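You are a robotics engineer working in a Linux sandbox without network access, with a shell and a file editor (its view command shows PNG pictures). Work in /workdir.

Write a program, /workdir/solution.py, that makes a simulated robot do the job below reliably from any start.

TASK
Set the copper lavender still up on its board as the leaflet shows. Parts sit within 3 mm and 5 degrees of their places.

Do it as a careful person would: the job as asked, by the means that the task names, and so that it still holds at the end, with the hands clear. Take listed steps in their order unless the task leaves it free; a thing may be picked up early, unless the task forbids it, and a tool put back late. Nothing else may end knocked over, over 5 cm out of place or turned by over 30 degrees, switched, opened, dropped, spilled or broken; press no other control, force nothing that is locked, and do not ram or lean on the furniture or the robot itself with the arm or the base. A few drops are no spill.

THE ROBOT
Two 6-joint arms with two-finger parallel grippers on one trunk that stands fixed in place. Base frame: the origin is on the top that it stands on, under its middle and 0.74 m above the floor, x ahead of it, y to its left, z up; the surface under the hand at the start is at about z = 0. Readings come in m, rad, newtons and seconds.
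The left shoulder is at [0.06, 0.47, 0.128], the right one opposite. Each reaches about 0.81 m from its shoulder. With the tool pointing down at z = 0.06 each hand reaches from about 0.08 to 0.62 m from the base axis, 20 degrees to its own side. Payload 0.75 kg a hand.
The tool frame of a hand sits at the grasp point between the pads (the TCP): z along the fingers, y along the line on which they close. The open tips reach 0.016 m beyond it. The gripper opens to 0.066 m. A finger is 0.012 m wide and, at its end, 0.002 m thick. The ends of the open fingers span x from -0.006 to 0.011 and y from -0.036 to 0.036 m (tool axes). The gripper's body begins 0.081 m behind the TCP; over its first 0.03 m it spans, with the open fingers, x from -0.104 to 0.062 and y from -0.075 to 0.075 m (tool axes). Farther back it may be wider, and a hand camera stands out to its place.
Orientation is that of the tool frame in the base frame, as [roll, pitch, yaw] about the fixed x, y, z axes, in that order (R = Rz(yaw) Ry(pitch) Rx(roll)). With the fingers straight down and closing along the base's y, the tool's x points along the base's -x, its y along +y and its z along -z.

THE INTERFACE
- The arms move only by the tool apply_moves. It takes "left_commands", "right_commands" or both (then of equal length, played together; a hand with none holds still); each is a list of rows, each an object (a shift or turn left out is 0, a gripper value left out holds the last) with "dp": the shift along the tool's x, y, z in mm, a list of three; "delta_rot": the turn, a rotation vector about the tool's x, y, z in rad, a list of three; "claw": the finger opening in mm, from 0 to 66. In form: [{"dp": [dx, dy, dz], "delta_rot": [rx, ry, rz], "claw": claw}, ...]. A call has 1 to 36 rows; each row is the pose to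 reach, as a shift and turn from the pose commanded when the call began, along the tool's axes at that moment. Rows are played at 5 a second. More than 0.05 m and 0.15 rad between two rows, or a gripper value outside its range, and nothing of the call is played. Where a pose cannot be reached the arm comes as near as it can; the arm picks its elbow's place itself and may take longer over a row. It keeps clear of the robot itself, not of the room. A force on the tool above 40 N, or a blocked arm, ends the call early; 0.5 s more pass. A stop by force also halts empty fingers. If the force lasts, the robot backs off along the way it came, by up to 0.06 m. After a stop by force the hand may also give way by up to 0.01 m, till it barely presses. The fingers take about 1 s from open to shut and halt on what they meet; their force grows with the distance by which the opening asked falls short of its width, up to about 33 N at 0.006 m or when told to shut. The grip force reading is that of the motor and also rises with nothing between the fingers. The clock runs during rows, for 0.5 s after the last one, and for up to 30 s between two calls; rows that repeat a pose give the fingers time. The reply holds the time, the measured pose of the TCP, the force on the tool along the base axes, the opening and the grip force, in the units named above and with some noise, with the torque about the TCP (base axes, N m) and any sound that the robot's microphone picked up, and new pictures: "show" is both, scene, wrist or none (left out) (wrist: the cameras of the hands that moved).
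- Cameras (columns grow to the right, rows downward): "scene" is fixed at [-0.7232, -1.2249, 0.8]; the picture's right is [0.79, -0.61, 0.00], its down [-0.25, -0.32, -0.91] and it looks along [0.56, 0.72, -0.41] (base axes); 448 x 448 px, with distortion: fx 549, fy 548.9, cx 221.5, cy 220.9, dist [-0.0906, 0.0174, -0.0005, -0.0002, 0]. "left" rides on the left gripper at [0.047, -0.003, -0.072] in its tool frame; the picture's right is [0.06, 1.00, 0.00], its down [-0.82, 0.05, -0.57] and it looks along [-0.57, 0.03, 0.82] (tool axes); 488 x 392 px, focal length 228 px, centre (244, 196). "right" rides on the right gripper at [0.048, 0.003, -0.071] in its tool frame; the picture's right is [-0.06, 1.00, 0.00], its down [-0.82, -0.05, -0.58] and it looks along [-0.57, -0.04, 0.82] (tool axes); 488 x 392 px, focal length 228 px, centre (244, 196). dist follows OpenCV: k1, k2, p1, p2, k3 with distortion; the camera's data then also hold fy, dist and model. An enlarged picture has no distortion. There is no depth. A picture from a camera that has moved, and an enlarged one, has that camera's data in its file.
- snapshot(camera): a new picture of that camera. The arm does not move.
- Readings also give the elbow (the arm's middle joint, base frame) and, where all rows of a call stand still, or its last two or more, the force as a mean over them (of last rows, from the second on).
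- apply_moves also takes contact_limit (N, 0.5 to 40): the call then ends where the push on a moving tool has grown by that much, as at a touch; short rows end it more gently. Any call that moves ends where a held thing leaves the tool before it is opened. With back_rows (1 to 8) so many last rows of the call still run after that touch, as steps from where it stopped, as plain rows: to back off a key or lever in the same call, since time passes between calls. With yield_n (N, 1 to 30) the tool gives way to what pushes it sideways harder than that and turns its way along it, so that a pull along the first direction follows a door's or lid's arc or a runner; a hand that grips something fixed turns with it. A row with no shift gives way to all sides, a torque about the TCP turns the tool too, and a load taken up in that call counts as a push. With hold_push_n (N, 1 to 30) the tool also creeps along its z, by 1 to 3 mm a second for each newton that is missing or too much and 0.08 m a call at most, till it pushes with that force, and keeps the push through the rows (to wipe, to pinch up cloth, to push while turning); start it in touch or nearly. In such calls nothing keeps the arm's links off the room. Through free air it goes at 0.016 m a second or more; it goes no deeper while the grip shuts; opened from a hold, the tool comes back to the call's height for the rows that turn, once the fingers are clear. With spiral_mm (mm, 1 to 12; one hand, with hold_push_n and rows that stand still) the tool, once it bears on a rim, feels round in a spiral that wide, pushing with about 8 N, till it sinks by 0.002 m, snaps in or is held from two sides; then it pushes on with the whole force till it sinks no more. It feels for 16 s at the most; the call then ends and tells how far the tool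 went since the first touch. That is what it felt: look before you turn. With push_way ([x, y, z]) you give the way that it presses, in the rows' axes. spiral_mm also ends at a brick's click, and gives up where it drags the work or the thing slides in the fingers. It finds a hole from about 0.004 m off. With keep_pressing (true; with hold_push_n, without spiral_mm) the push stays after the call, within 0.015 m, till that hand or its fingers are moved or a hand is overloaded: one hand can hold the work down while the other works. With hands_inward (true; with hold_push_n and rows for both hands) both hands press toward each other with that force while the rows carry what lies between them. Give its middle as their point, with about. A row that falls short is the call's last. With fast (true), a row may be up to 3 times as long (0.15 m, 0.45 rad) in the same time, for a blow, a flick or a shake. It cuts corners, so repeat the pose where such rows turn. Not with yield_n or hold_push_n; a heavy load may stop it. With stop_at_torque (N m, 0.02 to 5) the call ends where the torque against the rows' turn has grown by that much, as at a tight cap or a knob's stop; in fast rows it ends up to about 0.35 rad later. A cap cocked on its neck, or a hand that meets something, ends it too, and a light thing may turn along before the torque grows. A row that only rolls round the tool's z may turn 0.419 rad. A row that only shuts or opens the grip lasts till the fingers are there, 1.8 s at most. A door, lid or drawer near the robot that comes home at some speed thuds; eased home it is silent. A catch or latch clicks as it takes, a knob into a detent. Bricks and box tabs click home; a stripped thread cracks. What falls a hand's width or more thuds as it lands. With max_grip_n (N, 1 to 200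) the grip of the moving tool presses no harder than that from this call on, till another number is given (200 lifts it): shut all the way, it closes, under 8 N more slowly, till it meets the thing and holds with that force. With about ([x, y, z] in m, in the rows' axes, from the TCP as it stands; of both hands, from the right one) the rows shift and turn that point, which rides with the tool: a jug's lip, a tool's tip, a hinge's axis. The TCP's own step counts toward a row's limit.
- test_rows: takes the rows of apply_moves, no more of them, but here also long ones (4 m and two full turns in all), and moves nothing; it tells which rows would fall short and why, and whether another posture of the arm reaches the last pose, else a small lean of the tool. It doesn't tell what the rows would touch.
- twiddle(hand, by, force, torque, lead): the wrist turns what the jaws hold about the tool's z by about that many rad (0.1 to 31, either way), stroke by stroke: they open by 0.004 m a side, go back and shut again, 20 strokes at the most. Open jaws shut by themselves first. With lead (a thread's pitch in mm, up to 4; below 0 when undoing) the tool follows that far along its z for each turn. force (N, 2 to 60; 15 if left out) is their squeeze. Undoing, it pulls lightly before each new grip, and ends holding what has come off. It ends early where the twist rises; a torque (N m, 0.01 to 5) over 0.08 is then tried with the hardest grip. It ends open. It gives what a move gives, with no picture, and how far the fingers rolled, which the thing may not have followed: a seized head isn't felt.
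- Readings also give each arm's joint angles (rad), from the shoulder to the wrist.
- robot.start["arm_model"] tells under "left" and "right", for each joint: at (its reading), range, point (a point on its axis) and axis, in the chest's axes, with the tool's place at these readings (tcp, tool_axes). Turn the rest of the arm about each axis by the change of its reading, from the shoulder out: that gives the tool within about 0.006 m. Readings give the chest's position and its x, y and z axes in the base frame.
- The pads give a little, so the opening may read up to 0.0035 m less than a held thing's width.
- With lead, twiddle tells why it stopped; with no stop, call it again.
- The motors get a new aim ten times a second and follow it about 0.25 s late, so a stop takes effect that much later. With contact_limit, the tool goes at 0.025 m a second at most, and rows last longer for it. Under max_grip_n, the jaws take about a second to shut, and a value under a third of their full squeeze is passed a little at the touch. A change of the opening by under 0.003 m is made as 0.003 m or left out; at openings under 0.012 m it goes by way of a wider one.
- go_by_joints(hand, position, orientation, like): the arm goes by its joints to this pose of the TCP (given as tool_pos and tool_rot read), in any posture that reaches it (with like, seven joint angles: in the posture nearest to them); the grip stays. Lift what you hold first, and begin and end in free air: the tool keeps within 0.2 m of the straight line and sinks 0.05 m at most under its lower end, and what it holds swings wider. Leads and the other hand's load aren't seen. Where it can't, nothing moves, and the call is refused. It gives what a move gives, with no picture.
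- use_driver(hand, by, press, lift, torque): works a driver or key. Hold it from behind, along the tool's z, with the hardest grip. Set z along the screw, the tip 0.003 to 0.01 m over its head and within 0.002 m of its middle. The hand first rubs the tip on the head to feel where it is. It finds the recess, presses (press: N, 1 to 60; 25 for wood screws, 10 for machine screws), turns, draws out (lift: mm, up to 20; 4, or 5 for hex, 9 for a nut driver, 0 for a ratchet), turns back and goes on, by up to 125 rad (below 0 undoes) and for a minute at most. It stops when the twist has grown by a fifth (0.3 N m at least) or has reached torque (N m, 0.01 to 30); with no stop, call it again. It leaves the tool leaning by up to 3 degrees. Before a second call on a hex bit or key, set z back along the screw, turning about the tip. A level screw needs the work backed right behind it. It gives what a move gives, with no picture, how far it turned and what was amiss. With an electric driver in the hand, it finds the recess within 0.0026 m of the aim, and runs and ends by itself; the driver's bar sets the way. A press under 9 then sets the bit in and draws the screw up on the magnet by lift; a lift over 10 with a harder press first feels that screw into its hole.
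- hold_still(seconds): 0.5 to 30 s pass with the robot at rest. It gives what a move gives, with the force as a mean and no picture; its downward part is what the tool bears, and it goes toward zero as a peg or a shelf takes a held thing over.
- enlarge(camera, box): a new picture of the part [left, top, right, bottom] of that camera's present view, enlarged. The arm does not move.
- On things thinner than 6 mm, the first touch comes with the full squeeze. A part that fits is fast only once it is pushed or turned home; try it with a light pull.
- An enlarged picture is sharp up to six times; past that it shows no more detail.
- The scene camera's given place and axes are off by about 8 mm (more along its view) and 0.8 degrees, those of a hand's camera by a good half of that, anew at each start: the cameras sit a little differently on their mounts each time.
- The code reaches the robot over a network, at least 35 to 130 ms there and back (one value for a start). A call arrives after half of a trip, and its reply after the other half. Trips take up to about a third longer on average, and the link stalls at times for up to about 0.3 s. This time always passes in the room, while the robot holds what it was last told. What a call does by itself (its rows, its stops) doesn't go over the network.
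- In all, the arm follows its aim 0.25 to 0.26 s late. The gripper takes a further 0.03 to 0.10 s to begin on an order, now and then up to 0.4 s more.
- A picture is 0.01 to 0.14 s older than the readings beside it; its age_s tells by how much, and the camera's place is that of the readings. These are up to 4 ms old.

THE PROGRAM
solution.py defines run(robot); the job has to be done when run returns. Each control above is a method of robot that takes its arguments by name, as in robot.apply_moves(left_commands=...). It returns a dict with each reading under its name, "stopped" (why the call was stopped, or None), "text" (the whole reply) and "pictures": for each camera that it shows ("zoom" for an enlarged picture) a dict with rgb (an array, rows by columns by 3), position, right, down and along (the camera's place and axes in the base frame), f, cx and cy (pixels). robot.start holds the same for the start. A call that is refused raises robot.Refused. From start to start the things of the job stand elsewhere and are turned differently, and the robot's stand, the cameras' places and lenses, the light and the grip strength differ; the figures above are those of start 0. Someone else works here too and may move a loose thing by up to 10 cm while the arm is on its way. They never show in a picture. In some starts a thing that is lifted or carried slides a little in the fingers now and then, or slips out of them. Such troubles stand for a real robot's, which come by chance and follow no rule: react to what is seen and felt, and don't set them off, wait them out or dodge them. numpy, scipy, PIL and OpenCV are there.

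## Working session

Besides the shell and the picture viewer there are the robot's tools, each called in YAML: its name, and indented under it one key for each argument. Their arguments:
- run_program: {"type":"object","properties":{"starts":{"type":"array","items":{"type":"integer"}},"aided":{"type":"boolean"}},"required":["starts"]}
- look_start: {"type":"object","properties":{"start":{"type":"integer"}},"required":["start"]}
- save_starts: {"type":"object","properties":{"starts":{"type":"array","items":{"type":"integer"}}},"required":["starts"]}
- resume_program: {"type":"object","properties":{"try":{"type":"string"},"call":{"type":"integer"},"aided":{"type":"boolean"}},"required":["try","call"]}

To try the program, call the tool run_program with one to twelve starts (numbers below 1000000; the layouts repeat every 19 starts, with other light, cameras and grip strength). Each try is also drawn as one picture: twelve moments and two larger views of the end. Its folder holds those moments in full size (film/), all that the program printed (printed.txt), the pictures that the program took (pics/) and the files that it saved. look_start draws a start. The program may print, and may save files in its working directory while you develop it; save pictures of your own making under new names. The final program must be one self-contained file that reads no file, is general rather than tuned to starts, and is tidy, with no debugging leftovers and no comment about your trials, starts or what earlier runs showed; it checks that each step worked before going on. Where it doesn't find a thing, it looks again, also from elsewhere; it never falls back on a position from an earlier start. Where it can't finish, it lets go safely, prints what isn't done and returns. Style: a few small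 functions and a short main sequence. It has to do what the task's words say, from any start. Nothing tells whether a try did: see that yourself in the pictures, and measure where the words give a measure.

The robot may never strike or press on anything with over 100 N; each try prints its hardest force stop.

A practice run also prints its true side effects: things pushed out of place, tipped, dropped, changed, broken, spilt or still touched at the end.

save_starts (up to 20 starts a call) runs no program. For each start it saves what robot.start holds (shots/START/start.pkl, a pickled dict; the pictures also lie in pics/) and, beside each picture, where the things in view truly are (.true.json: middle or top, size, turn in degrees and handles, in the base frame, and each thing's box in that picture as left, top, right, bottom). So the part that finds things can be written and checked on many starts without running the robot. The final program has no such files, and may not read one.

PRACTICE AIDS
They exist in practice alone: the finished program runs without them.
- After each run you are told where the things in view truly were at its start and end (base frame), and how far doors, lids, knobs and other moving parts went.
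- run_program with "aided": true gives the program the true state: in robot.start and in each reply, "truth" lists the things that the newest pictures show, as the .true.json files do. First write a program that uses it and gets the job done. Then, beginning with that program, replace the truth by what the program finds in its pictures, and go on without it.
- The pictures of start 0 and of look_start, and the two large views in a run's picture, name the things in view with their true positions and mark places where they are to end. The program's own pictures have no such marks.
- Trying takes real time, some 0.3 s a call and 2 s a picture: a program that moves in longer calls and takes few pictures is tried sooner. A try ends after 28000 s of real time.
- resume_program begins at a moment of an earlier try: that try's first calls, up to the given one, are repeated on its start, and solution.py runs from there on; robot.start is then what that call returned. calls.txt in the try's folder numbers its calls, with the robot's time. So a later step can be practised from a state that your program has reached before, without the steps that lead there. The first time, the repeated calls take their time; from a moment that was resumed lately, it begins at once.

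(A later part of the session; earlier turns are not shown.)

```bash
cd /workdir && ls src dev runs && wc -l src/*.py && cat src/a_geo.py src/b_shapes.py
```

```text
dev:
a1.py
a2.py
a3.py
a4.py
b1.py
b2.py
b3.py
b4.py
ba.py
ba2.pkl
ba2.py
base.py
cams0.pkl
cov.py
cov2.py
ds.py
f1.py
f2.py
k1.py
k2.py
kin.py
log.py
m2.py
mk.sh
mont.py
mounts.pkl
mt.py
mz.py
ov.py
p1.py
p2.py
p3.py
p4.py
p5.py
p6.py
p7.py
par1.pkl
pipe1.py
q1.py
q2.py
q3.py
rec.py
rm.py
rp.py
seq.py
shapes.py
sol.py
t1.py
t2.py
t3.py
t4.py
t5.py
t6.py
t7.py
t8.py
t9.py
vis.py
w19.pkl
w20.pkl
w21.pkl
w22.pkl
w23.pkl
w24.pkl
w25.pkl
w27.pkl
w30.pkl
w32.pkl

runs:
002_start1
003_start2
004_start1
004_start10
004_start14
004_start5
005_start0
006_start0
007_start0
008_start0
009_start19
009_start20
009_start21
009_start22
009_start23
009_start24
009_start25
009_start27
009_start30
009_start32
010_start0
011_start0
012_start0
013_start0
014_start0
014_start25

src:
a_geo.py
b_shapes.py
c_arm.py
d_see.py
e_plan.py
f_find.py
g_grasp.py
h_hand.py
  167 src/a_geo.py
   55 src/b_shapes.py
  164 src/c_arm.py
  217 src/d_see.py
   98 src/e_plan.py
  198 src/f_find.py
   90 src/g_grasp.py
  145 src/h_hand.py
 1134 total
"""Sets the copper lavender still up on its board. Lengths are in mm, angles in rad.

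Every part has a shape model that is fitted to the edges in the hand cameras' pictures. One
Kalman filter holds the poses of all things together with the errors of both arms and cameras.
While one hand sets a part down, the other hand's camera watches from the side.
"""
import collections
import contextlib
import functools
import itertools

import cv2
import numpy as np
from numpy.linalg import inv, norm
from scipy.linalg import block_diag
from scipy.spatial.transform import Rotation

RANDOM = np.random.default_rng(0)
DOWN = np.diag([-1., 1, -1, 1])


class Trouble(Exception):
    """A step did not work."""


class Missing(Trouble):
    """A part is not where it was believed to be."""


class NoWay(Trouble):
    """No path keeps clear of everything."""


# ------------------------------------------------------------------------------------ geometry

def frame(x=0., y=0., z=0., yaw=0., tilt=0., lean=0.):
    pose = np.eye(4)
    pose[:3, :3] = Rotation.from_euler('ZYX', [yaw, -tilt, lean]).as_matrix()
    pose[:3, 3] = x, y, z
    return pose


def raised(pose, height):
    return frame(z=height) @ pose


def rigid(place, axes):
    return np.vstack([np.c_[axes, place], [0, 0, 0, 1]])


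def step(twist):
    return rigid(twist[:3], Rotation.from_rotvec(twist[3:]).as_matrix())


def between(a, b):
    """The shift and turn that lead from pose a to pose b, in the axes of a."""
    change = inv(a) @ b
    return np.r_[change[:3, 3], Rotation.from_matrix(change[:3, :3]).as_rotvec()]


def twists(pose):
    """Columns: the motions that unit shifts along and turns about the pose's own axes make."""
    axes = pose[:3, :3]
    return np.block([[axes, np.cross(pose[:3, 3], axes.T).T], [np.zeros((3, 3)), axes]])


def carry(pose, points):
    return points @ np.swapaxes(pose[..., :3, :3], -1, -2) + pose[..., None, :3, 3]


def unit(vectors):
    return vectors / (norm(vectors, axis=-1, keepdims=True) + 1e-12)


def heading(pose):
    return np.arctan2(pose[1, 0], pose[0, 0])


def wrap(angle):
    return (angle + np.pi) % (2 * np.pi) - np.pi


def chop(corners, spacing):
    """Evenly spaced points along a polyline, and its direction at each."""
    legs = np.diff(corners, axis=0)
    run = np.r_[0, np.cumsum(norm(legs, axis=1))]
    at = np.arange(min(spacing, run[-1]) / 2, run[-1], spacing)
    leg = np.searchsorted(run, at) - 1
    way = unit(legs)[leg]
    return corners[leg] + way * (at - run[leg])[:, None], way


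def circle(radius, z, count):
    angle = np.arange(count) * 2 * np.pi / count
    return np.c_[radius * np.cos(angle), radius * np.sin(angle), np.full(count, z)]


# -------------------------------------------------------------------------------------- shapes
# contour() gives rows of: a point of an edge seen from the eye, its direction, its weight.

class Lathe:
    """A turned solid: (radius, height, how well a crease shows there), up the outside first."""

    def __init__(self, outline, x=0, y=0):
        self.outline, self.at = np.array(outline, float), np.array([x, y, 0.])
        corners = self.outline[:, :2]
        self.radius, self.low, self.high = corners[:, 0].max(), *np.sort(corners[:, 1])[[0, -1]]
        solid = np.zeros((int(8 * (self.high - self.low)) + 16, int(8 * self.radius) + 16), np.uint8)
        cv2.fillPoly(solid, [np.int32((corners - [0, self.low - 1]) * 128)], 1, shift=4)
        self.solid = cv2.erode(solid, np.ones((5, 5))) > 0

    def contour(self, eye, spacing):
        eye = eye - self.at
        far, bearing = np.hypot(*eye[:2]) + 1e-6, np.arctan2(eye[1], eye[0])
        corners = self.outline[:, :2]
        legs = np.roll(corners, -1, 0) - corners
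        slope, level = legs[:, 1] * far, legs[:, 0] * (corners[:, 1] - eye[2]) - legs[:, 1] * corners[:, 0]
        rows = [np.zeros((0, 7))]
        for i, (radius, z, crease) in enumerate(self.outline):
            if radius > 0 and crease >= 0:
                points = circle(radius, z, max(10, int(2 * np.pi * radius / spacing)))
                side = np.cos(np.arctan2(points[:, 1], points[:, 0]) - bearing)
                before, after = (slope[k] * side + level[k] > 0 for k in (i - 1, i))
                convex = legs[i - 1, 0] * legs[i, 1] > legs[i - 1, 1] * legs[i, 0]
                weight = np.where(before != after, convex, crease * before)
                rows.append(np.c_[points, np.cross([0, 0, 1], points), weight][weight > 0])
            if slope[i] > abs(level[i]) and norm(legs[i]) > spacing / 2:
                for angle in bearing + np.arccos(-level[i] / slope[i]) * np.array([-1, 1]):
                    spin = np.array([[np.cos(angle), np.sin(angle), 0], [0, 0, 1]])
                    points, way = chop(np.array([corners[i], corners[i] + legs[i]]) @ spin, spacing)
                    rows.append(np.c_[points, way, np.ones(len(way))])
        return np.vstack(rows) + np.r_[self.at, 0, 0, 0, 0]

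    def hides(self, points, eye):
        points, way = points - self.at, unit(eye - points)
        size = np.hypot(self.radius, (self.high - self.low) / 2)
        to_middle = [0, 0, (self.low + self.high) / 2] - points
        along = (to_middle * way).sum(1)
        near = (norm(np.cross(to_middle, way), axis=1) < size) & (along > -size)
        runs = np.maximum(along[near, None] + np.arange(-size, size, 1.), 0)
        ray = points[near, None] + runs[..., None] * way[near, None]
        rows = np.clip((ray[..., 2] - self.low + 1) * 8 + .5, 0, self.solid.shape[0] - 1)
        columns = np.minimum(np.hypot(ray[..., 0], ray[..., 1]) * 8 + .5, self.solid.shape[1] - 1)
        near[near] = self.solid[rows.astype(int), columns.astype(int)].any(1)
        return near


class Tube:
    """A round tube along a polyline; with no radius, a sharp edge."""

    def __init__(self, corners, radius=0, weight=1):
        self.corners, self.radius, self.weight = np.array(corners, float), radius, weight

    def contour(self, eye, spacing):
        points, way = chop(self.corners, spacing)
        sight = unit(points - eye)
        across = np.cross(way, sight)
        sides = (-self.radius, self.radius) if self.radius else (0,)
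        rows = [np.c_[points + side * unit(across), way, np.full(len(way), self.weight)] for side in sides]
        return np.vstack([side[norm(across, axis=1) > .25] for side in rows])

    def hides(self, points, eye):
        if not self.radius:
            return np.zeros(len(points), bool)
        to_axis, way = chop(self.corners, 3)[0] - points[:, None], unit(eye - points)[:, None]
        along = (to_axis * way).sum(2)
        return ((along > 0) & ((to_axis ** 2).sum(2) - along ** 2 < (.85 * self.radius) ** 2)).any(1)


def rim(outer, bevel, inner, low, high):
    return [(outer, low, .3), (outer, high, 1), (bevel, high, 1), (inner, high - bevel + inner, 1), (inner, low, .3)]


def socket(high):
    return [(9, high - 16, 1), (9, high, 1), (7.45, high, 1), (5.35, high - 2.1, 1), (5.35, high - 12, -1), (0, high - 12, 0)]


def spigot(x, z):
    return Lathe([(0, z - 10, 0), (4.5, z - 10, 1), (4.5, z, 0), (8.9, z, .5), (8.9, z + 4.4, .5), (7.85, z + 5.5, -1),
                  (6, z + 5.5, .5), (0, z + 5.5, 0)], x)


def post(x, high):
    return Lathe([(0, 10, 0), (14, 10, .3), (14, high, .3), (0, high, 0)], x)


def finger(opening, side):
    """Corners of a finger in the tool's frame, those of its tip first."""
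    pad = np.array([(7.9, 0, 17.3), (-2, 0, 17.3), (7.9, 1.6, 17.3), (16.7, 21, -26.7), (-25.7, 6.4, -46.7),
                    (24, 8, -45), (24, 30, -45), (22, 8, -72), (22, 32, -72), (-28, 8, -72), (-28, 32, -72)])
    return (pad + [0, opening / 2, 0]) * [1, side, 1]


BOARD_TOP, STOVE_X, STAND_X, FLASK_X = 14, -95, 45, 117.1
PIPE_ENDS = np.array([(-70, 0, 88), (70, 0, 28)])
PIPE_LINE = [(-70, 0, 93.5), (-70, 0, 113.9), (-69.1, 0, 118.5), (-66.4, 0, 122.4), (-62.6, 0, 125), (-58.1, 0, 125.8),
             (-53.5, 0, 124.9), (57.3, 0, 78.6), (64, 0, 74.1), (68.4, 0, 67.4), (70, 0, 59.5), (70, 0, 33.5)]
SHAPES = dict(
    board=[*(Lathe([(0, 14, 0), (4, 14, 1), (4, 14.8, 0), (0, 14.8, 0)], x, y) for x in (-149, 149) for y in (-49, 49)),
           Lathe(rim(44.55, 41.75, 40.5, 14, 20), STOVE_X), Lathe(rim(26.05, 23.75, 22.7, 14, 18), STOVE_X),
           Lathe(rim(25.05, 22.8, 21.7, 14, 19), FLASK_X), Lathe(rim(41, 36.85, 35.6, 62, 73), STAND_X),
           Lathe([(0, 14, 0), (34, 14, .3), (34, 20, .3), (19, 20, -1), (19, 56, 0), (41, 56, .3), (41, 62, -1), (0, 62, 0)], STAND_X),
           Tube([(159.7 * x, 59.6 * y, 12.5) for x, y in ((-1, -1), (1, -1), (1, 1), (-1, 1), (-1, -1))], weight=.15)],
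    burner=[Lathe([(0, 0, 0), (22, 0, 1), (22, 14.1, 0), (21.1, 16, 0), (8, 21.5, .5), (8, 25.5, 1), (3.6, 25.5, 1),
                   (3.6, 31, 0), (0, 31, 0)])],
    ring=[Lathe([(40, 0, 1), (40, 48, 0), (37, 48, 0), (37, 0, 1)])],
    boiler=[Lathe([(0, 0, 0), (35.6, 0, 1), (35.6, 8.4, 0), (42.4, 8.4, 1), (44.3, 14, 0), (45.9, 20, 0), (46, 26, 0),
                   (44.7, 30, 0), (43.7, 33, 0), (41.8, 36, 0), (28.3, 48.6, 1), (28.3, 64, 1), (27, 64, 1),
                   (25.7, 62.7, 1), (25.7, 48.6, 0), (0, 48.6, -1)])],
    column=[Lathe([(24.2, 0, 1), (24.2, 7.9, 0), (28.5, 7.9, 1), (28.5, 26, .5), (29.2, 29, 0), (28.5, 32, .5),
                   (28.5, 50, 1), (26.8, 50, 1), (25.6, 48.8, 1), (25.6, 10.1, .5), (21.9, 10.1, .5), (21.9, 0, 1)])],
    sieve=[Lathe([(0, 0, 0), (24.2, 0, .5), (24.2, 15, .3), (23, 15, 1), (21, 17.5, -1), (5.9, 19, .5), (5.9, 33, .3),
                  (4.9, 34, 0), (0, 34, 0)])],
    head=[Lathe([(0, 0, 0), (22.5, 0, 1), (24.3, 6, 0), (29.4, 11, 0), (31.7, 16, 0), (32.5, 20, 0), (32, 24, 0),
                 (30.3, 28, 0), (28.1, 31, 0), (24, 34, 0), (16, 38, 0), (11.5, 41, 0), *socket(62)])],
    flask=[Lathe([(0, 0, 0), (21, 0, 1), (21, 19.7, 0), (10.6, 30.8, .5), (10.6, 39, .7), (9.3, 39, .3), (9.3, 30, -1), (0, 30, 0)])],
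    cooler=[Lathe([(0, .65, 0), (34.8, .65, 1), (34.8, 64.7, .5), (36.15, 65.3, 0), (35.65, 66, 0), (34.65, 66.4, 0),
                   (31.7, 66.45, 1), (31.7, 40, -1), (0, 40, 0)]), Lathe([(0, 76, 0), *socket(92)]),
            Tube([(35, 0, 8.9), (68, 0, 8.9), (71.4, 0, 6.9), (72.4, 0, 1)], 3.9)],
    pipe=[Tube(PIPE_LINE, 6.05), *(spigot(x, z) for x, _, z in PIPE_ENDS)],
    holder=[post(x, z) for x, _, z in PIPE_ENDS],
    leaflet=[], fingers=[])
```

```bash
cd /workdir && cat src/c_arm.py src/d_see.py
```

```text
# ---------------------------------------------------------------------------------------- arms

UPPER_ARM, FOREARM, HAND = (59.55, 0, 300), 300, 199.8
LINKS = [frame(), frame(), frame(*UPPER_ARM), frame(z=FOREARM), frame(), frame()]
JOINT_AXES = [5, 4, 4, 5, 4, 5]
JOINT_LOW, JOINT_HIGH = np.array([-2.9, -1.2, .6, -1.5, .3, -2.8]), np.array([2.9, 1.14, 2.9, 1.5, 2.12, 2.8])
LENS = frame(47, 0, -72)
JOINTS, SAG, MOUNT, FOOT = slice(6), slice(6, 9), slice(9, 15), slice(15, 21)
ARM_SIGMAS = [.02, .008, .01, .045, .035, .04, .003, .004, .004, 4.5, 4.5, 4.5, .006, .006, .006, 3, 3, 2, .004, .004, 0]
PAD_X, TIP_Z = 3, 17
HAND_BALLS = np.array([*((0, y, -100, 20) for y in range(-66, 67, 22)), (-84, -12, -122, 35), (-84, 12, -122, 35),
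                       (-45, 0, -122, 20), (50, 0, -84, 14), (0, 0, -130, 32), (0, 0, -165, 35), (0, 0, -HAND, 42)])


def pack(vectors):
    """Tool poses for rows of x, y, z, yaw, tilt, lean."""
    poses = np.tile(np.eye(4), (len(vectors), 1, 1))
    poses[:, :3, :3] = Rotation.from_euler('ZYX', vectors[:, 3:] * [1, -1, 1]).as_matrix()
    poses[:, :3, 3] = vectors[:, :3]
    return poses @ DOWN


def gravity(q):
    """How hard the arm's own weight bends shoulder, elbow and wrist, as three columns."""
    moments = np.array([1.2, .9, .25]) * np.sin(np.cumsum(q[[1, 2, 4]]) + [.2, 0, 0])
    return np.eye(6)[:, [1, 2, 4]] * np.cumsum(moments[::-1])[::-1]


class Arm:
    """One arm: its readings, the errors in them, and moves that allow for its friction."""

    def __init__(self, robot, side, slot):
        self.robot, self.side, self.slot = robot, side, slot
        self.sign = 1 if side == 'left' else -1
        self.shoulder = np.array([60, 470. * self.sign, 128])
        self.errors = np.zeros(len(ARM_SIGMAS))
        self.friction = np.array([[-3, 2, 0, -2, -6, -4], [3, 36, 17, 2, 6, 4]]) / 1000
        self.read(robot.start)
        self.aim, self.last_seen, self.trim = self.reading, self.q, np.zeros(3)

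    def read(self, reply):
        self.reply = reply
        self.reading = rigid(np.array(reply[self.side + '_tool_pos']) * 1000,
                             Rotation.from_euler('xyz', reply[self.side + '_tool_rot']).as_matrix())
        self.q = self.solve(self.reading[None])[0]
        self.opening = reply[self.side + '_gripper_width'] * 1000

    def chain(self, q, foot=np.zeros(6)):
        """The frames of the shoulder, the six joints and the tool."""
        frames = [frame(*self.shoulder) @ step(foot)]
        for link, axis, angle in zip(LINKS, JOINT_AXES, q):
            frames.append(frames[-1] @ link @ step(np.eye(6)[axis] * angle))
        return frames + [frames[-1] @ frame(z=HAND)]

    def solve(self, poses):
        wrist = poses[:, :3, 3] - HAND * poses[:, :3, 2] - self.shoulder
        waist, out, far = np.arctan2(wrist[:, 1], wrist[:, 0]), norm(wrist[:, :2], axis=1), norm(wrist, axis=1)
        length, crook = norm(UPPER_ARM), np.arctan2(UPPER_ARM[0], UPPER_ARM[2])
        cosine = (length ** 2 + far ** 2 - FOREARM ** 2) / (2 * length * far)
        upper = np.arctan2(out, wrist[:, 2]) - np.arccos(np.clip(cosine, -1, 1))
        fore = np.arctan2(out - length * np.sin(upper), wrist[:, 2] - length * np.cos(upper))
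        rest = Rotation.from_euler('ZY', np.c_[waist, fore]).inv() * Rotation.from_matrix(poses[:, :3, :3])
        return np.c_[waist, upper - crook, fore - upper + crook, rest.as_euler('ZYZ')]

    def slack(self, poses):
        """How far each pose keeps the joints from the ends of their ranges."""
        q = self.solve(poses)
        return np.minimum(q - JOINT_LOW, JOINT_HIGH - q).min(1)

    def misreading(self, q):
        return self.errors[JOINTS] + gravity(q) @ self.errors[SAG]

    def tool(self, q=None):
        q = self.q if q is None else q
        return self.chain(q + self.misreading(q), self.errors[FOOT])[-1]

    def spread(self, q, size):
        """How the tool's pose depends on the filter's state."""
        foot, *frames = self.chain(q + self.misreading(q), self.errors[FOOT])
        joints = np.array([twists(pose)[:, axis] for pose, axis in zip(frames, JOINT_AXES)]).T
        result = np.zeros((6, size))
        result[:, self.slot] = np.c_[joints, joints @ gravity(q), np.zeros((6, 6)), twists(foot)]
        return result

    def unpack(self, pose):
        """x, y, z, yaw, tilt, lean of a tool pose, the yaw counted from the arm's own direction."""
        ahead = np.arctan2(*(pose[:3, 3] - self.shoulder)[1::-1])
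        yaw, pitch, lean = Rotation.from_matrix((pose @ DOWN)[:3, :3]).as_euler('ZYX')
        return np.r_[pose[:3, 3], ahead + wrap(yaw - ahead), -pitch, lean]

    def balls(self, poses, opening=None):
        """Balls (x, y, z, radius) that cover the hand, the forearm and, given an opening, the fingers."""
        local = HAND_BALLS
        for up in (3, 10, 19, 30, 44, 60) if opening is not None else ():
            local = np.vstack([local, [(PAD_X + x * (3.5 + up / 5), y * (opening / 2 + 1 + .27 * up), TIP_Z - up, 1.5 + up / 5)
                                       for x in (-1, 1) for y in (-1, 1)]])
        q = self.solve(poses)
        elbow = self.shoulder + Rotation.from_euler('ZY', q[:, :2]).apply(UPPER_ARM)
        wrist = poses[:, :3, 3] - HAND * poses[:, :3, 2]
        forearm = wrist[:, None] + (elbow - wrist)[:, None] * np.linspace(.15, 1, 7)[:, None]
        radii = np.tile(np.r_[local[:, 3], [38] * 7], (len(poses), 1))
        return np.dstack([np.hstack([carry(poses, local[:, :3]), forearm]), radii])

    def play(self, aims, claw=None):
        """Sends poses, as the robot reads them, in calls of at most 36 rows."""
        rows = []
        for aim in aims:
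            last = rows[-1] if rows else self.aim
            change = between(last, aim)
            count = int(max(norm(change[:3]) / 45, norm(change[3:]) / .135)) + 1
            rows += [last @ step(change * (k + 1) / count) for k in range(count)]
        for first in range(0, len(rows), 36):
            changes = [between(self.aim, row).tolist() for row in rows[first:first + 36]]
            grip = {} if claw is None else {'claw': float(claw)}
            commands = [{'dp': change[:3], 'delta_rot': change[3:], **grip} for change in changes]
            self.read(self.robot.apply_moves(**{self.side + '_commands': commands}))
            self.aim = self.reading if self.reply['stopped'] else rows[first:first + 36][-1]
            if self.reply['stopped']:
                raise Trouble(f'the {self.side} arm was stopped: {self.reply["stopped"]}')

    def steer(self, path, learn=False):
        """Follows joint readings. Each joint is led by the amount that friction holds it back."""
        aims, last, run = [], self.q, np.zeros(6)
        for q in path:
            change = (q - last) * (abs(q - last) > 2e-4)
            run = np.where(change * run < 0, change, run + change)
            lag = np.choose(np.int32(np.sign(run)), [self.friction.mean(0), *self.friction], mode='wrap')
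            aims += [self.chain(one - lag)[-1] for one in ([q] if aims else [last, q])]
            last = q
        self.play(aims + aims[-1:] * 2)
        if learn:
            self.friction += .5 * np.clip(self.q - last, -.012, .012) * np.array([run > .012, run < -.012])

    def readings_for(self, poses):
        foot = frame(*self.shoulder)
        angles = self.solve(foot @ inv(foot @ step(self.errors[FOOT])) @ poses)
        return [q - self.misreading(q - self.misreading(q)) for q in angles]

    def line(self, corners, spacing):
        """Tool poses on straight lines through the corners; a turn counts as 250 mm per rad."""
        scale = np.array([1, 1, 1, 250, 250, 250])
        vectors = [np.linspace(a, b, int(norm((b - a) * scale) / spacing) + 2)[1:] for a, b in zip(corners, corners[1:])]
        return pack(np.vstack(vectors))

    def glide(self, *poses, spacing=5):
        self.steer(self.readings_for(self.line([self.unpack(pose) for pose in (self.tool(), *poses)], spacing)))

    def reach(self, goal, point, within):
        """Comes straight down on a goal, again and again, till a point that rides on the tool is there."""
        for _ in range(6):
            aim = frame(*self.trim) @ goal
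            self.glide(raised(aim, 10), aim, spacing=3)
            error = (self.tool() @ point - goal @ point)[:3, 3]
            self.trim -= np.clip(error, -6, 6) * [.7, .7, .55]
            if norm(error * [1, 1, .35]) < within:
                break

    def sink(self, depth):
        self.play([raised(self.aim, -down) for down in np.r_[np.linspace(0, depth, int(depth / 2) + 2)[1:], depth, depth]])

    def grip(self, opening):
        self.play([self.aim] * 4, claw=min(opening, 66))


# -------------------------------------------------------------------------------------- seeing

def camera_pose(picture):
    axes = Rotation.from_matrix(np.array([picture[key] for key in ('right', 'down', 'along')]).T)
    return rigid(np.array(picture['position']) * 1000, axes.as_matrix())


class View:
    """A picture from a hand's camera, with the robot's own parts masked out."""

    def __init__(self, picture, arm, other):
        self.arm, self.q, self.rgb = arm, arm.q, picture['rgb']
        self.focal, self.centre = picture['f'], np.array([picture['cx'], picture['cy']]) - .5
        self.mount = inv(arm.reading @ LENS) @ camera_pose(picture)
        self.lab = cv2.GaussianBlur(cv2.cvtColor(np.float32(self.rgb) / 255, cv2.COLOR_RGB2Lab), (0, 0), .6)
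        self.hands = [(hand, hand.q, hand.opening) for hand in (arm, other)]

    def lens(self, q=None):
        return self.arm.tool(self.q if q is None else q) @ LENS @ step(self.arm.errors[MOUNT])

    def camera(self, q=None):
        return self.lens(q) @ self.mount

    def pixels(self, local):
        return local[..., :2] / np.maximum(local[..., 2:], 5) * self.focal + self.centre

    def clear(self):
        """1 where nothing of the robot is in the way."""
        mask, inward = np.ones(self.rgb.shape[:2], np.uint8), inv(self.camera())
        for hand, q, opening in self.hands:
            tool = hand.tool(q)
            for side in (-1, 1):
                corners = carry(inward @ tool, finger(opening, side))
                if hand is self.arm or corners[:, 2].min() > 20:
                    hull = cv2.convexHull(np.int32(self.pixels(corners)))
                    cv2.fillConvexPoly(mask, hull, 0)
                    cv2.polylines(mask, [hull], True, 0, 5 + int(2 * self.focal / max(corners[0, 2], 80)))
            for ball in hand.balls(tool[None])[0] if hand is not self.arm else ():
                centre = carry(inward, ball[None, :3])[0]
                if centre[2] > 1.5 * ball[3]:
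                    size = ball[3] * self.focal * norm(centre) / centre[2] ** 2
                    cv2.circle(mask, np.int32(self.pixels(centre)).tolist(), int(size), 0, -1)
        return mask

    def edges(self, pixels, normals, reach):
        """The six strongest edges across each point, within its reach: offsets and strengths."""
        run = np.arange(-np.ceil(reach.max()) - 1, np.ceil(reach.max()) + 1.1, .5)
        profile = 0
        for aside in (-1.5, 0, 1.5):
            grid = np.float32((pixels + aside * normals[:, ::-1] * [1, -1])[:, None] + run[:, None] * normals[:, None])
            profile += cv2.remap(self.lab, grid, None, cv2.INTER_CUBIC, borderMode=cv2.BORDER_REPLICATE) / 3
        slope = norm(profile[:, 2:] - profile[:, :-2], axis=2)
        left, middle, right = slope[:, :-2], slope[:, 1:-1], slope[:, 2:]
        peak = (middle > left) & (middle >= right) & (abs(run[2:-2]) <= reach[:, None])
        offsets = run[2:-2] + .25 * peak * (left - right) / np.minimum(left - 2 * middle + right, -1e-6)
        best = np.argsort(-middle * peak, axis=1)[:, :6]
        strength = np.take_along_axis(middle * peak, best, 1)
        return np.take_along_axis(offsets, best, 1), strength ** 2 / (strength ** 2 + 2.5 ** 2) * (1 + strength / 20) ** .5


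class Thing:
    """A thing's shape and pose; while it is held, the pose is counted from the tool."""

    def __init__(self, name, pieces, slot):
        self.name, self.pieces, self.slot = name, pieces, slot
        self.pose, self.hand = None, None

    def place(self):
        return self.hand.tool() @ self.pose if self.hand else self.pose


def match(gains, offsets, strength, noise, start, reach, tries, scatter):
    """The state, in standard deviations, that lays the most contour points on edges."""
    basis = np.linalg.svd(gains, full_matrices=False)[2][:24]
    gains, states = gains @ basis.T, start @ basis.T + RANDOM.normal(size=(tries, len(basis))) * scatter * (np.arange(tries) > 0)[:, None]
    for shrink in .65 ** np.arange(10):
        width = .8 ** 2 + (reach * shrink) ** 2
        pull = strength * np.exp(-(offsets - (states @ gains.T)[..., None]) ** 2 / (2 * width[:, None]))
        total = pull.sum(2) + 1e-9
        weight = total / (total + .25) / (noise * width / .8 ** 2)
        normal = np.eye(len(basis)) + (gains.T * weight[:, None]) @ gains
        states = np.linalg.solve(normal, ((weight * (pull * offsets).sum(2) / total) @ gains)[..., None])[..., 0]
    best = np.argmax(np.log1p(total / .25) @ (.8 ** 2 / noise) - (states ** 2).sum(1) / 2)
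    return states[best] @ basis, weight[best], np.minimum(pull[best].max(1) / .5, 1)


class Belief:
    """A Kalman filter over the errors of the arms and the poses of the things."""

    def __init__(self, robot):
        self.arms = [Arm(robot, side, np.arange(21) + 21 * k) for k, side in enumerate(('left', 'right'))]
        self.things = {name: Thing(name, pieces, np.arange(6) + 42 + 6 * k) for k, (name, pieces) in enumerate(SHAPES.items())}
        self.size = 42 + 6 * len(SHAPES)
        self.doubt = np.zeros((self.size, self.size))
        self.first_views = {arm: View(robot.start['pictures'][arm.side], arm, self.other(arm)) for arm in self.arms}
        self.done = []
        self.forget()

    def forget(self):
        self.doubt[:] = 0
        for thing in self.things.values():
            thing.pose = None
        for arm in self.arms:
            arm.errors = 0 * arm.errors
            self.loosen(arm, ARM_SIGMAS)

    def other(self, arm):
        return self.arms[arm is self.arms[0]]

    def loosen(self, item, sigmas, axes=None):
        root = np.diag(sigmas) if axes is None else twists(axes) @ np.diag(sigmas)
        self.doubt[np.ix_(item.slot[:len(root)], item.slot[:len(root)])] += root @ root.T

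    def put(self, thing, pose, sigmas, hand=None, base=None):
        """Gives a thing a new pose; on a base, it shares the doubt about the base's pose."""
        thing.pose, thing.hand = pose, hand
        link = np.eye(self.size)
        link[thing.slot] = 0
        if base:
            link[np.ix_(thing.slot, base.slot)] = twists(inv(pose) @ base.pose)
        self.doubt = link @ self.doubt @ link.T
        self.loosen(thing, sigmas)

    def shift(self, change):
        for arm in self.arms:
            arm.errors = arm.errors + change[arm.slot]
        for thing in self.things.values():
            if thing.pose is not None:
                thing.pose = thing.pose @ step(change[thing.slot])

    def look(self, arm, at=None, size=0):
        """A picture from the hand's camera, enlarged round a place if one is given."""
        if at is None:
            return View(arm.robot.snapshot(camera=arm.side)['pictures'][arm.side], arm, self.other(arm))
        wide = self.first_views[arm]
        local = carry(inv(wide.camera(arm.q)), at[None])[0]
        full = np.array(wide.rgb.shape[1::-1])
        half = full / 2 * np.clip(size * wide.focal / local[2] / full[1], 1 / 6, 1)
        middle = np.clip(wide.pixels(local), half, full - half)
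        box = np.int32(np.round(np.r_[middle - half, middle + half])).tolist()
        return View(arm.robot.enlarge(camera=arm.side, box=box)['pictures']['zoom'], arm, self.other(arm))

    def visible(self, view, thing, clear):
        """The thing's contour points that the view can show, in the base frame."""
        camera, pose = view.camera(), thing.place()
        eye = carry(inv(pose), camera[None, :3, 3])[0]
        rows = np.vstack([piece.contour(eye, 6 * norm(eye) / view.focal) for piece in thing.pieces])
        rows = np.c_[carry(pose, rows[:, :3]), rows[:, 3:6] @ pose[:3, :3].T, rows[:, 6]]
        pixels = np.float32(view.pixels(carry(inv(camera), rows[:, :3])))
        if clear is not None and len(rows):
            rows = rows[cv2.remap(clear, pixels[None], None, cv2.INTER_NEAREST)[0] > 0]
        for other in self.things.values():
            if other.pose is not None and clear is not None:
                inward = inv(other.place())
                for piece in other.pieces:
                    rows = rows[~piece.hides(carry(inward, rows[:, :3]), carry(inward, camera[None, :3, 3])[0])]
        return rows

    def gains(self, view, thing, points, normals):
        """How far the points move along their normals in the picture as the state changes."""
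        camera = view.camera()
        local = carry(inv(camera), points)
        pull = np.c_[normals, -(normals * local[:, :2]).sum(1) / local[:, 2]] * view.focal / local[:, 2:] @ camera[:3, :3].T
        motion = -view.arm.spread(view.q, self.size)
        motion[:, view.arm.slot[MOUNT]] -= twists(view.lens())
        motion[:, thing.slot] += twists(thing.place())
        if thing.hand:
            motion += thing.hand.spread(thing.hand.q, self.size)
        swelling = .003 * (pull * (points - points.mean(0))).sum(1)
        return np.c_[pull, np.cross(points, pull)] @ motion, swelling, view.focal / local[:, 2]

    def measure(self, view, thing, clear, root, blur):
        """The thing's contour in one view: gains, edges near it, noise and search widths."""
        rows = self.visible(view, thing, clear)
        if len(rows) < 8:
            return None
        inward = inv(view.camera())
        pixels = view.pixels(carry(inward, rows[:, :3]))
        normals = unit(view.pixels(carry(inward, rows[:, :3] + .01 * unit(rows[:, 3:6]))) - pixels)[:, ::-1] * [1, -1]
        gains, swelling, scale = self.gains(view, thing, rows[:, :3], normals)
        reach = np.minimum(norm(gains @ root, axis=1) * blur, 20) + .5
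        noise = (.4 ** 2 + (.12 * scale) ** 2) * max(1, len(rows) / 40) / rows[:, 6]
        return gains @ root, swelling, *view.edges(pixels, normals, 2.5 * reach + 2), noise, reach, rows[:, 6]

    def root(self):
        scale = np.sqrt(np.diag(self.doubt)) + 1e-12
        values, vectors = np.linalg.eigh(self.doubt / scale / scale[:, None])
        return scale[:, None] * vectors[:, values > 1e-9] * np.sqrt(values[values > 1e-9])

    def fit(self, views, things, needed=.5, masked=True, tries=32):
        """Fits things to the views. Gives the share of contour found; keeps the result if that is enough."""
        for arm, q in [(view.arm, view.q) for view in views] + [(thing.hand, thing.hand.q) for thing in things if thing.hand]:
            self.loosen(arm, [min(.003 * norm(q - arm.last_seen), .0012)] * 6)
            arm.last_seen = q
        root = self.root()
        masks = [cv2.erode(view.clear, np.ones((5, 5)), borderValue=0) if masked else None for view in views]
        state, share = np.zeros(root.shape[1]), 0
        for blur, tries in ((1, tries), (.25, 8), (.04, 1)):
            found = [self.measure(view, thing, mask, root, blur) for view, mask in zip(views, masks) for thing in things]
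            found = [one for one in found if one]
            if not found:
                share = 0
                break
            gains, _, offsets, strength, noise, reach, worth = (np.concatenate(column) for column in zip(*found))
            offsets = offsets + (gains @ state)[:, None]
            gains = np.c_[gains, block_diag(*(one[1][:, None] for one in found))]
            new, weight, hits = match(gains, offsets, strength, noise, np.r_[state, [0] * len(found)], reach / 2, tries, blur)
            self.shift(root @ (new[:len(state)] - state))
            state, share = new[:len(state)], np.average(hits, weights=worth)
        if share < needed:
            self.shift(-root @ state)
        else:
            self.doubt = root @ inv(np.eye(gains.shape[1]) + gains.T * weight @ gains)[:len(state), :len(state)] @ root.T
        return share
```

```bash
cd /workdir && cat src/e_plan.py src/f_find.py
```

```text
# ------------------------------------------------------------------------------ keeping clear
# Obstacles are upright cylinders: x, y, radius, bottom, top.

FIXTURES = [(0, 0, 1e4, -1e3, 0), (0, 0, 45, 0, 40), (0, 0, 25, 0, 900),
            *((60, y, radius, 0, high) for y in (-470, 470) for radius, high in ((105, 25), (65, 170)))]
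UNSEEN = [(0, 0, 1e4, 0, 140), (900, 0, 340, 0, 270)]
BULK = dict(
    board=[*((x, y, 38, 0, 19) for x in range(-132, 133, 44) for y in (-30, 30)), (STAND_X, 0, 41, 0, 74)],
    burner=[(0, 0, 22, 0, 31)], ring=[(0, 0, 40, 0, 48)], boiler=[(0, 0, 46, 0, 42), (0, 0, 29, 0, 64)],
    column=[(0, 0, 29, 0, 50)], sieve=[(0, 0, 24, 0, 19), (0, 0, 6, 0, 34)], head=[(0, 0, 33, 0, 38), (0, 0, 10, 0, 62)],
    flask=[(0, 0, 21, 0, 28), (0, 0, 11, 0, 39)], cooler=[(0, 0, 35, 0, 70), (0, 0, 9, 0, 93), (50, 0, 8, 0, 15), (68, 0, 8, 0, 12)],
    pipe=[(-70, 0, 9, 78, 136), (70, 0, 9, 18, 80), *((x, 0, 9, 94 - .45 * x, 115 - .45 * x) for x in range(-50, 60, 20))],
    holder=[*((x, 0, 36, 0, 10) for x in (-70, -25, 25, 70)), (-70, 0, 14, 0, 89), (70, 0, 14, 0, 29)],
    leaflet=[(x + 25, y, 25, 0, min(2 * x + 50, 270)) for x in range(0, 150, 24) for y in range(-200, 201, 25)])


def bulk(name, pose):
    local = np.array(BULK[name], float)
    places = carry(pose, np.c_[local[:, :2], local[:, 3]])
    return np.c_[places[:, :2], local[:, 2], places[:, 2], places[:, 2] + local[:, 4] - local[:, 3]]


def load_balls(name):
    """Small balls round the lower and upper rims of a part's bulk."""
    return np.vstack([np.c_[circle(radius - 3, z, 8) + [x, y, 0], [3] * 8]
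                      for x, y, radius, low, high in BULK[name] for z in (low + 3, high - 3)])


def gaps(balls, posts):
    """For each pose's balls, the smallest distance to an obstacle."""
    low, high = balls[..., :2].min((0, 1)) - 110, balls[..., :2].max((0, 1)) + 110
    posts = posts[((posts[:, :2] + posts[:, 2:3] > low) & (posts[:, :2] - posts[:, 2:3] < high)).all(1)]
    x, y, z, radius = np.float32(np.moveaxis(balls, -1, 0)[..., None])
    posts = np.float32(posts)
    aside = np.sqrt((x - posts[:, 0]) ** 2 + (y - posts[:, 1]) ** 2) - posts[:, 2]
    above = np.maximum(posts[:, 3] - z, z - posts[:, 4])
    apart = np.sqrt(np.maximum(aside, 0) ** 2 + np.maximum(above, 0) ** 2) + np.minimum(np.maximum(aside, above), 0)
    return (apart - radius).min((1, 2), initial=60)


def obstacles(world, arm=None, without=()):
    """All that stands about; given an arm, the other arm too."""
    posts = [FIXTURES] + [UNSEEN] * (world.things['leaflet'].pose is None)
    posts += [bulk(name, thing.place()) for name, thing in world.things.items()
              if thing.pose is not None and name not in without and not (arm and thing.hand is arm)]
    if arm:
        other = world.other(arm)
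        x, y, z, radius = other.balls(other.tool()[None], other.opening)[0].T
        posts.append(np.c_[x, y, radius, z - radius, z + radius])
    return np.vstack(posts)


def travel(world, arm, goal):
    """Takes the hand, and what it holds, to a pose by a short way that keeps clear of everything."""
    posts, start, end = obstacles(world, arm), arm.unpack(arm.tool()), arm.unpack(goal)
    held = [thing for thing in world.things.values() if thing.hand is arm]

    def room(poses):
        balls = [arm.balls(poses, arm.opening)]
        for thing in held:
            local = load_balls(thing.name)
            balls.append(np.dstack([carry(poses @ thing.pose, local[:, :3]), np.tile(local[:, 3], (len(poses), 1))]))
        return gaps(np.hstack(balls), posts)

    ends = pack(np.array([start, end]))
    end_room, least_slack = room(ends), min(0, *arm.slack(ends)) - .04
    for corners in routes(start, end):
        poses = arm.line(corners, 20)
        away = norm(poses[:, None, :3, 3] - ends[:, :3, 3], axis=2)
        needed = np.minimum((end_room - 2 + .25 * away).min(1), 20)
        if arm.slack(poses).min() >= least_slack and (room(poses) >= needed).all():
            arm.trim[:] = 0
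            return arm.steer(arm.readings_for(arm.line(corners, 22 if held else 32)), learn=True)
    raise NoWay(f'the {arm.side} hand has no clear way')


def routes(start, end):
    """Ways from one pose to another, as lists of corners, the plainest first."""
    yield [start, end]
    heights = max(start[2], end[2]) + np.array([0, 15, 30, 50, 75, 105, 140])
    for high in heights:
        yield [start, np.r_[start[:2], high, start[3:]], np.r_[end[:2], high, end[3:]], end]
    for tries in range(500):
        middle = start + (end - start) * np.r_[[RANDOM.random()] * 3, RANDOM.random(), [.5] * 2]
        middle[:3] += RANDOM.normal(size=3) * (40 + tries / 4) * [1, 1, .3] + [0, 0, RANDOM.choice(heights) - middle[2]]
        up_start, up_end = (np.eye(6)[2] * RANDOM.random() * max(middle[2] - pose[2], 0) for pose in (start, end))
        yield [start, start + up_start, middle, end + up_end, end]


def post_of(arm, x, y, z, yaw, tilt):
    """A tool pose given for the left arm, in degrees, and mirrored for the right one."""
    return frame(x, y * arm.sign, z, np.radians(yaw) * arm.sign, np.radians(tilt)) @ DOWN


def park(world, arm):
    travel(world, arm, post_of(arm, 300, 430, 290, -10, 0))


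# ------------------------------------------------------------------------------------- finding

BOARD_POSTS = [(230, 70, 300, 0, 0), (300, 210, 290, -80, 5), (240, 110, 230, -15, 0), (290, 270, 240, -65, 22),
               (410, 160, 270, -130, 8)]
SIDE_POSTS = [(330, 420, 370, -150, -25), (230, 370, 300, -120, -20), (370, 330, 330, 20, -5), (440, 490, 320, -15, -5)]
CELL = 5
GRID = np.stack(np.meshgrid(np.arange(-100, 801, CELL), np.arange(-650, 651, CELL), indexing='ij'), -1)
LEVELS = np.array([4, 14, 24, 34, 44, 58, 72, 86, 100, 114, 128])
COLOURS = dict(board='yellow', leaflet='white', pipe='copper', cooler='copper', boiler='copper', column='copper',
               head='copper', ring='black', burner='yellow', sieve='purple', flask='blue')


def on_grid(view, image, z):
    """What the picture shows of each grid cell at a height."""
    pixels = view.pixels(carry(inv(view.camera()), np.dstack([GRID, np.full(GRID.shape[:2], z)])))
    return cv2.remap(image, np.float32(pixels), None, cv2.INTER_LINEAR)


def colour_maps(view):
    """Which pixels have which colour, judged against the colour of the table."""
    tones, clear = np.log(np.float32(cv2.GaussianBlur(view.rgb, (0, 0), .7)) + 8), view.clear
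    table = (on_grid(view, clear, 0) > 0) & (abs(GRID - [350, 0]) < [300, 550]).all(2)
    red, green, blue = np.moveaxis(tones - np.median(on_grid(view, tones, 0)[table], 0), 2, 0)
    warm, deep = red - green, green - blue
    black = (np.maximum(red, blue) < -.85) & (deep < .7)
    copper = (warm > .4 - .27 * np.exp(-1.8 * np.maximum(deep, 0))) & (deep > -.2) & ((red > -.85) | (warm > .45))
    maps = dict(copper=copper, black=black & ~copper, yellow=(deep > .22) & ~copper & ~black,
                purple=(deep < -.42) & (warm > -.12), blue=(warm < -.24) & (deep < -.22),
                white=(deep < -.11) & (abs(warm + .12) < .12) & (blue > .1))
    return {name: np.float32(mask * clear) for name, mask in {**maps, 'seen': 1}.items()}


def colour_space(views):
    """For each colour, the share of the views that show it in each cell of the space over the table."""
    sums = {}
    for view in views:
        maps = colour_maps(view)
        image = np.dstack(list(maps.values()))
        nearness = (400 / np.maximum(norm(GRID - view.camera()[:2, 3], axis=2), 400)) ** 4
        cells = np.array([np.dstack([on_grid(view, image[..., k:k + 4].copy(), z) for k in (0, 4)]) for z in LEVELS])
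        for k, name in enumerate(maps):
            sums[name] = sums.get(name, 0) + cells[..., k] * np.float32(nearness)
    return {name: (cells / (sums['seen'] + .1)) ** 2 for name, cells in sums.items()}


@functools.cache
def template(name):
    """Points where a thing's colour should show and, in a second list, points just beyond it."""
    box = np.array(list(itertools.product(np.arange(-234, 236, 4.), np.arange(-234, 236, 4.), LEVELS)))
    x, y, z = box.T
    if name == 'board':
        beyond = np.where(z == 14, np.maximum(abs(x) - 160, abs(y) - 60), np.inf)
    elif name == 'leaflet':
        beyond = np.where((z == 4) & (x < 30), np.maximum(-x, abs(y) - 210), np.inf)
    elif name == 'pipe':
        beyond = np.full(len(box), np.inf)
        beyond[abs(y) < 24] = norm(box[abs(y) < 24, None] - chop(np.array(PIPE_LINE), 3)[0], axis=2).min(1) - 5
    else:
        radii, heights = np.array(OUTLINES[name]).T
        beyond = np.hypot(x, y) - np.interp(z, heights, radii, left=-20, right=-20)
    return box[(beyond < 0) & (beyond > (-7 if name in ('ring', 'column') else -99))], box[(beyond > 4) & (beyond < 18)]


OUTLINES = dict(cooler=[(34, 0), (34, 64)], boiler=[(36, 0), (46, 22), (42, 36), (28, 49), (28, 64)],
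                column=[(28, 0), (28, 50)], head=[(23, 0), (32, 18), (28, 31), (9, 45)], ring=[(40, 0), (40, 48)],
                burner=[(22, 0), (22, 15), (8, 25)], sieve=[(23, 10), (22, 20)], flask=[(21, 0), (21, 20), (10, 31), (10, 39)])


def candidates(space, name, yaws):
    """Scores of a thing standing in each grid cell, and the best yaw there."""
    inside, outside = template(name)
    points = np.vstack([inside, outside])
    weights = np.r_[np.full(len(inside), 1 / len(inside)), np.full(len(outside), -1 / len(outside))]
    half = int(norm(points[:, :2], axis=1).max() / CELL) + 1
    scores = []
    for yaw in yaws:
        cells = np.int32(np.round(carry(frame(yaw=yaw), points)[:, :2] / CELL)) + half
        kernels = np.zeros((len(LEVELS), 2 * half + 1, 2 * half + 1), np.float32)
        np.add.at(kernels, (np.searchsorted(LEVELS, points[:, 2]), *cells.T), weights)
        scores.append(sum(cv2.filter2D(level, -1, kernel, borderType=cv2.BORDER_CONSTANT)
                          for level, kernel in zip(space[COLOURS[name]], kernels) if kernel.any()))
    return np.max(scores, 0), np.array(yaws)[np.argmax(scores, 0)]


def best_pose(scores, yaws):
    cell = np.unravel_index(scores.argmax(), scores.shape)
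    return frame(*GRID[cell], 0, yaws[cell])


def sight_fingers(world, view):
    """Finds out from the edges of its own fingers how a camera sits on the hand."""
    fingers = world.things['fingers']
    corners = [finger(view.hands[0][2], side) for side in (-1, 1)]
    fingers.pieces = [Tube(one[pair]) for one in corners for pair in ([0, 1], [2, 3], [1, 4])]
    now, view.arm.q = view.arm.q, view.q
    world.put(fingers, np.eye(4), [.1] * 3 + [.001] * 3, view.arm)
    share = world.fit([view], [fingers], .85, masked=False, tries=100)
    fingers.pose, fingers.hand, view.arm.q = None, None, now
    return share >= .85


def calibrate(world, views):
    """Finds the board and, from it and the fingers, the errors of both arms and cameras."""
    board = world.things['board']
    for first in views:
        world.forget()
        if not all(any(sight_fingers(world, view) for view in views if view.arm is arm) for arm in world.arms):
            raise Trouble('a camera does not show its fingers')
        guess = best_pose(*candidates(colour_space([first]), 'board', np.radians(np.arange(0, 180, 3))))
        shares = []
        for yaw in (0, np.pi):
            world.put(board, guess @ frame(yaw=yaw), [6, 6, 0, 0, 0, .04])
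            shares.append(world.fit([first], [board], needed=2))
        world.put(board, guess @ frame(yaw=np.pi * np.argmax(shares)), [100, 100, 0, 0, 0, .3])
        left = [first] + [view for view in views if view is not first]
        for _ in range(2):
            left = [view for view in left if world.fit([view], [board], .75, tries=200) < .75]
        if all(sum(view.arm is arm for view in left) <= 1 for arm in world.arms):
            return
    raise Trouble('the board was not found')


def free_cells(world, without):
    """The grid cells in which no other thing stands."""
    free = np.ones(GRID.shape[:2], np.uint8)
    for x, y, radius, low, _ in obstacles(world, without=without):
        if 0 <= low + 1 < 30 and radius < 200:
            cv2.circle(free, np.int32(((x, y) - GRID[0, 0]) / CELL + .5)[::-1].tolist(), int((radius + 14) / CELL), 0, -1)
    return free


def showing(views, place):
    """The three nearest views that show a place."""
    def shows(view):
        column, row = np.int32(view.pixels(carry(inv(view.camera()), place[None]))[0])
        clear = view.clear
        return 5 < row < len(clear) - 5 and 5 < column < clear.shape[1] - 5 and clear[row, column]
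    return [view for view in sorted(views, key=lambda view: norm(view.camera()[:3, 3] - place)) if shows(view)][:3]


def turn_to_spout(views, pose):
    """Turns the cooler's pose to where a thin piece of copper sticks out."""
    poses = np.array([pose @ frame(yaw=yaw) for yaw in np.radians(range(0, 360, 3))])
    probes = carry(poses, np.array([(x, y, 9) for y in (-11, 0, 11) for x in range(42, 70, 3)]))
    scores = 0
    for view in views:
        pixels = np.float32(view.pixels(carry(inv(view.camera()), probes)))
        left, on, right = np.split(cv2.remap(colour_maps(view)['copper'], pixels, None, cv2.INTER_LINEAR), 3, 1)
        scores += (on * (1 - left) * (1 - right)).sum(1)
    return poses[np.argmax(scores + np.roll(scores, 1) + np.roll(scores, -1))]


def locate(world, views, space, name):
    """Finds a thing by its colour and size, then makes sure by its edges."""
    thing, sigmas = world.things[name], [5, 5, .2, .002, .002, .07]
    scores, yaws = candidates(space, name, np.radians(range(0, 360, 5)) if name == 'pipe' else [0])
    thing.pose = thing.hand = None
    scores *= free_cells(world, ('holder',) * (name == 'pipe'))
    trials = []
    while len(trials) < 5 and scores.max() > .1 and not (trials and max(trials)[0] > .85):
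        pose = best_pose(scores, yaws)
        near = showing(views, pose[:3, 3] + [0, 0, 20])
        if name == 'cooler':
            pose = turn_to_spout(near, pose)
        world.put(thing, pose, sigmas, base=world.things['board'])
        trials.append((world.fit(near, [thing], needed=2, tries=120), len(trials), pose, near))
        scores *= norm(GRID - pose[:2, 3], axis=2) > 35
    if trials:
        world.put(thing, max(trials)[2], sigmas, base=world.things['board'])
        if world.fit(max(trials)[3], [thing], .76, tries=120) >= .76:
            return True
    thing.pose = None
    return False


def survey(world, posts):
    """Pictures of the table from each post, by both hands."""
    views = []
    for arm in world.arms:
        park(world, world.other(arm))
        for post in posts:
            travel(world, arm, post_of(arm, *post))
            views.append(world.look(arm))
    return views


def find_all(world):
    """Looks the table over; the leaflet stands beyond the board."""
    views = survey(world, BOARD_POSTS + SIDE_POSTS)
    calibrate(world, [view for k, view in enumerate(views) if k % (len(views) // 2) < len(BOARD_POSTS)])
    space, things = colour_space(views), world.things
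    scores, yaws = candidates(space, 'leaflet', np.radians(range(-30, 31, 2)))
    things['leaflet'].pose = best_pose(scores * (GRID[..., 0] > things['board'].pose[0, 3] + 60), yaws)
    for name in ('pipe', 'boiler', 'cooler', 'column', 'head', 'ring', 'burner', 'sieve', 'flask'):
        if locate(world, views, space, name) and name == 'pipe':
            world.put(things['holder'], things['pipe'].pose, [0] * 6)
```

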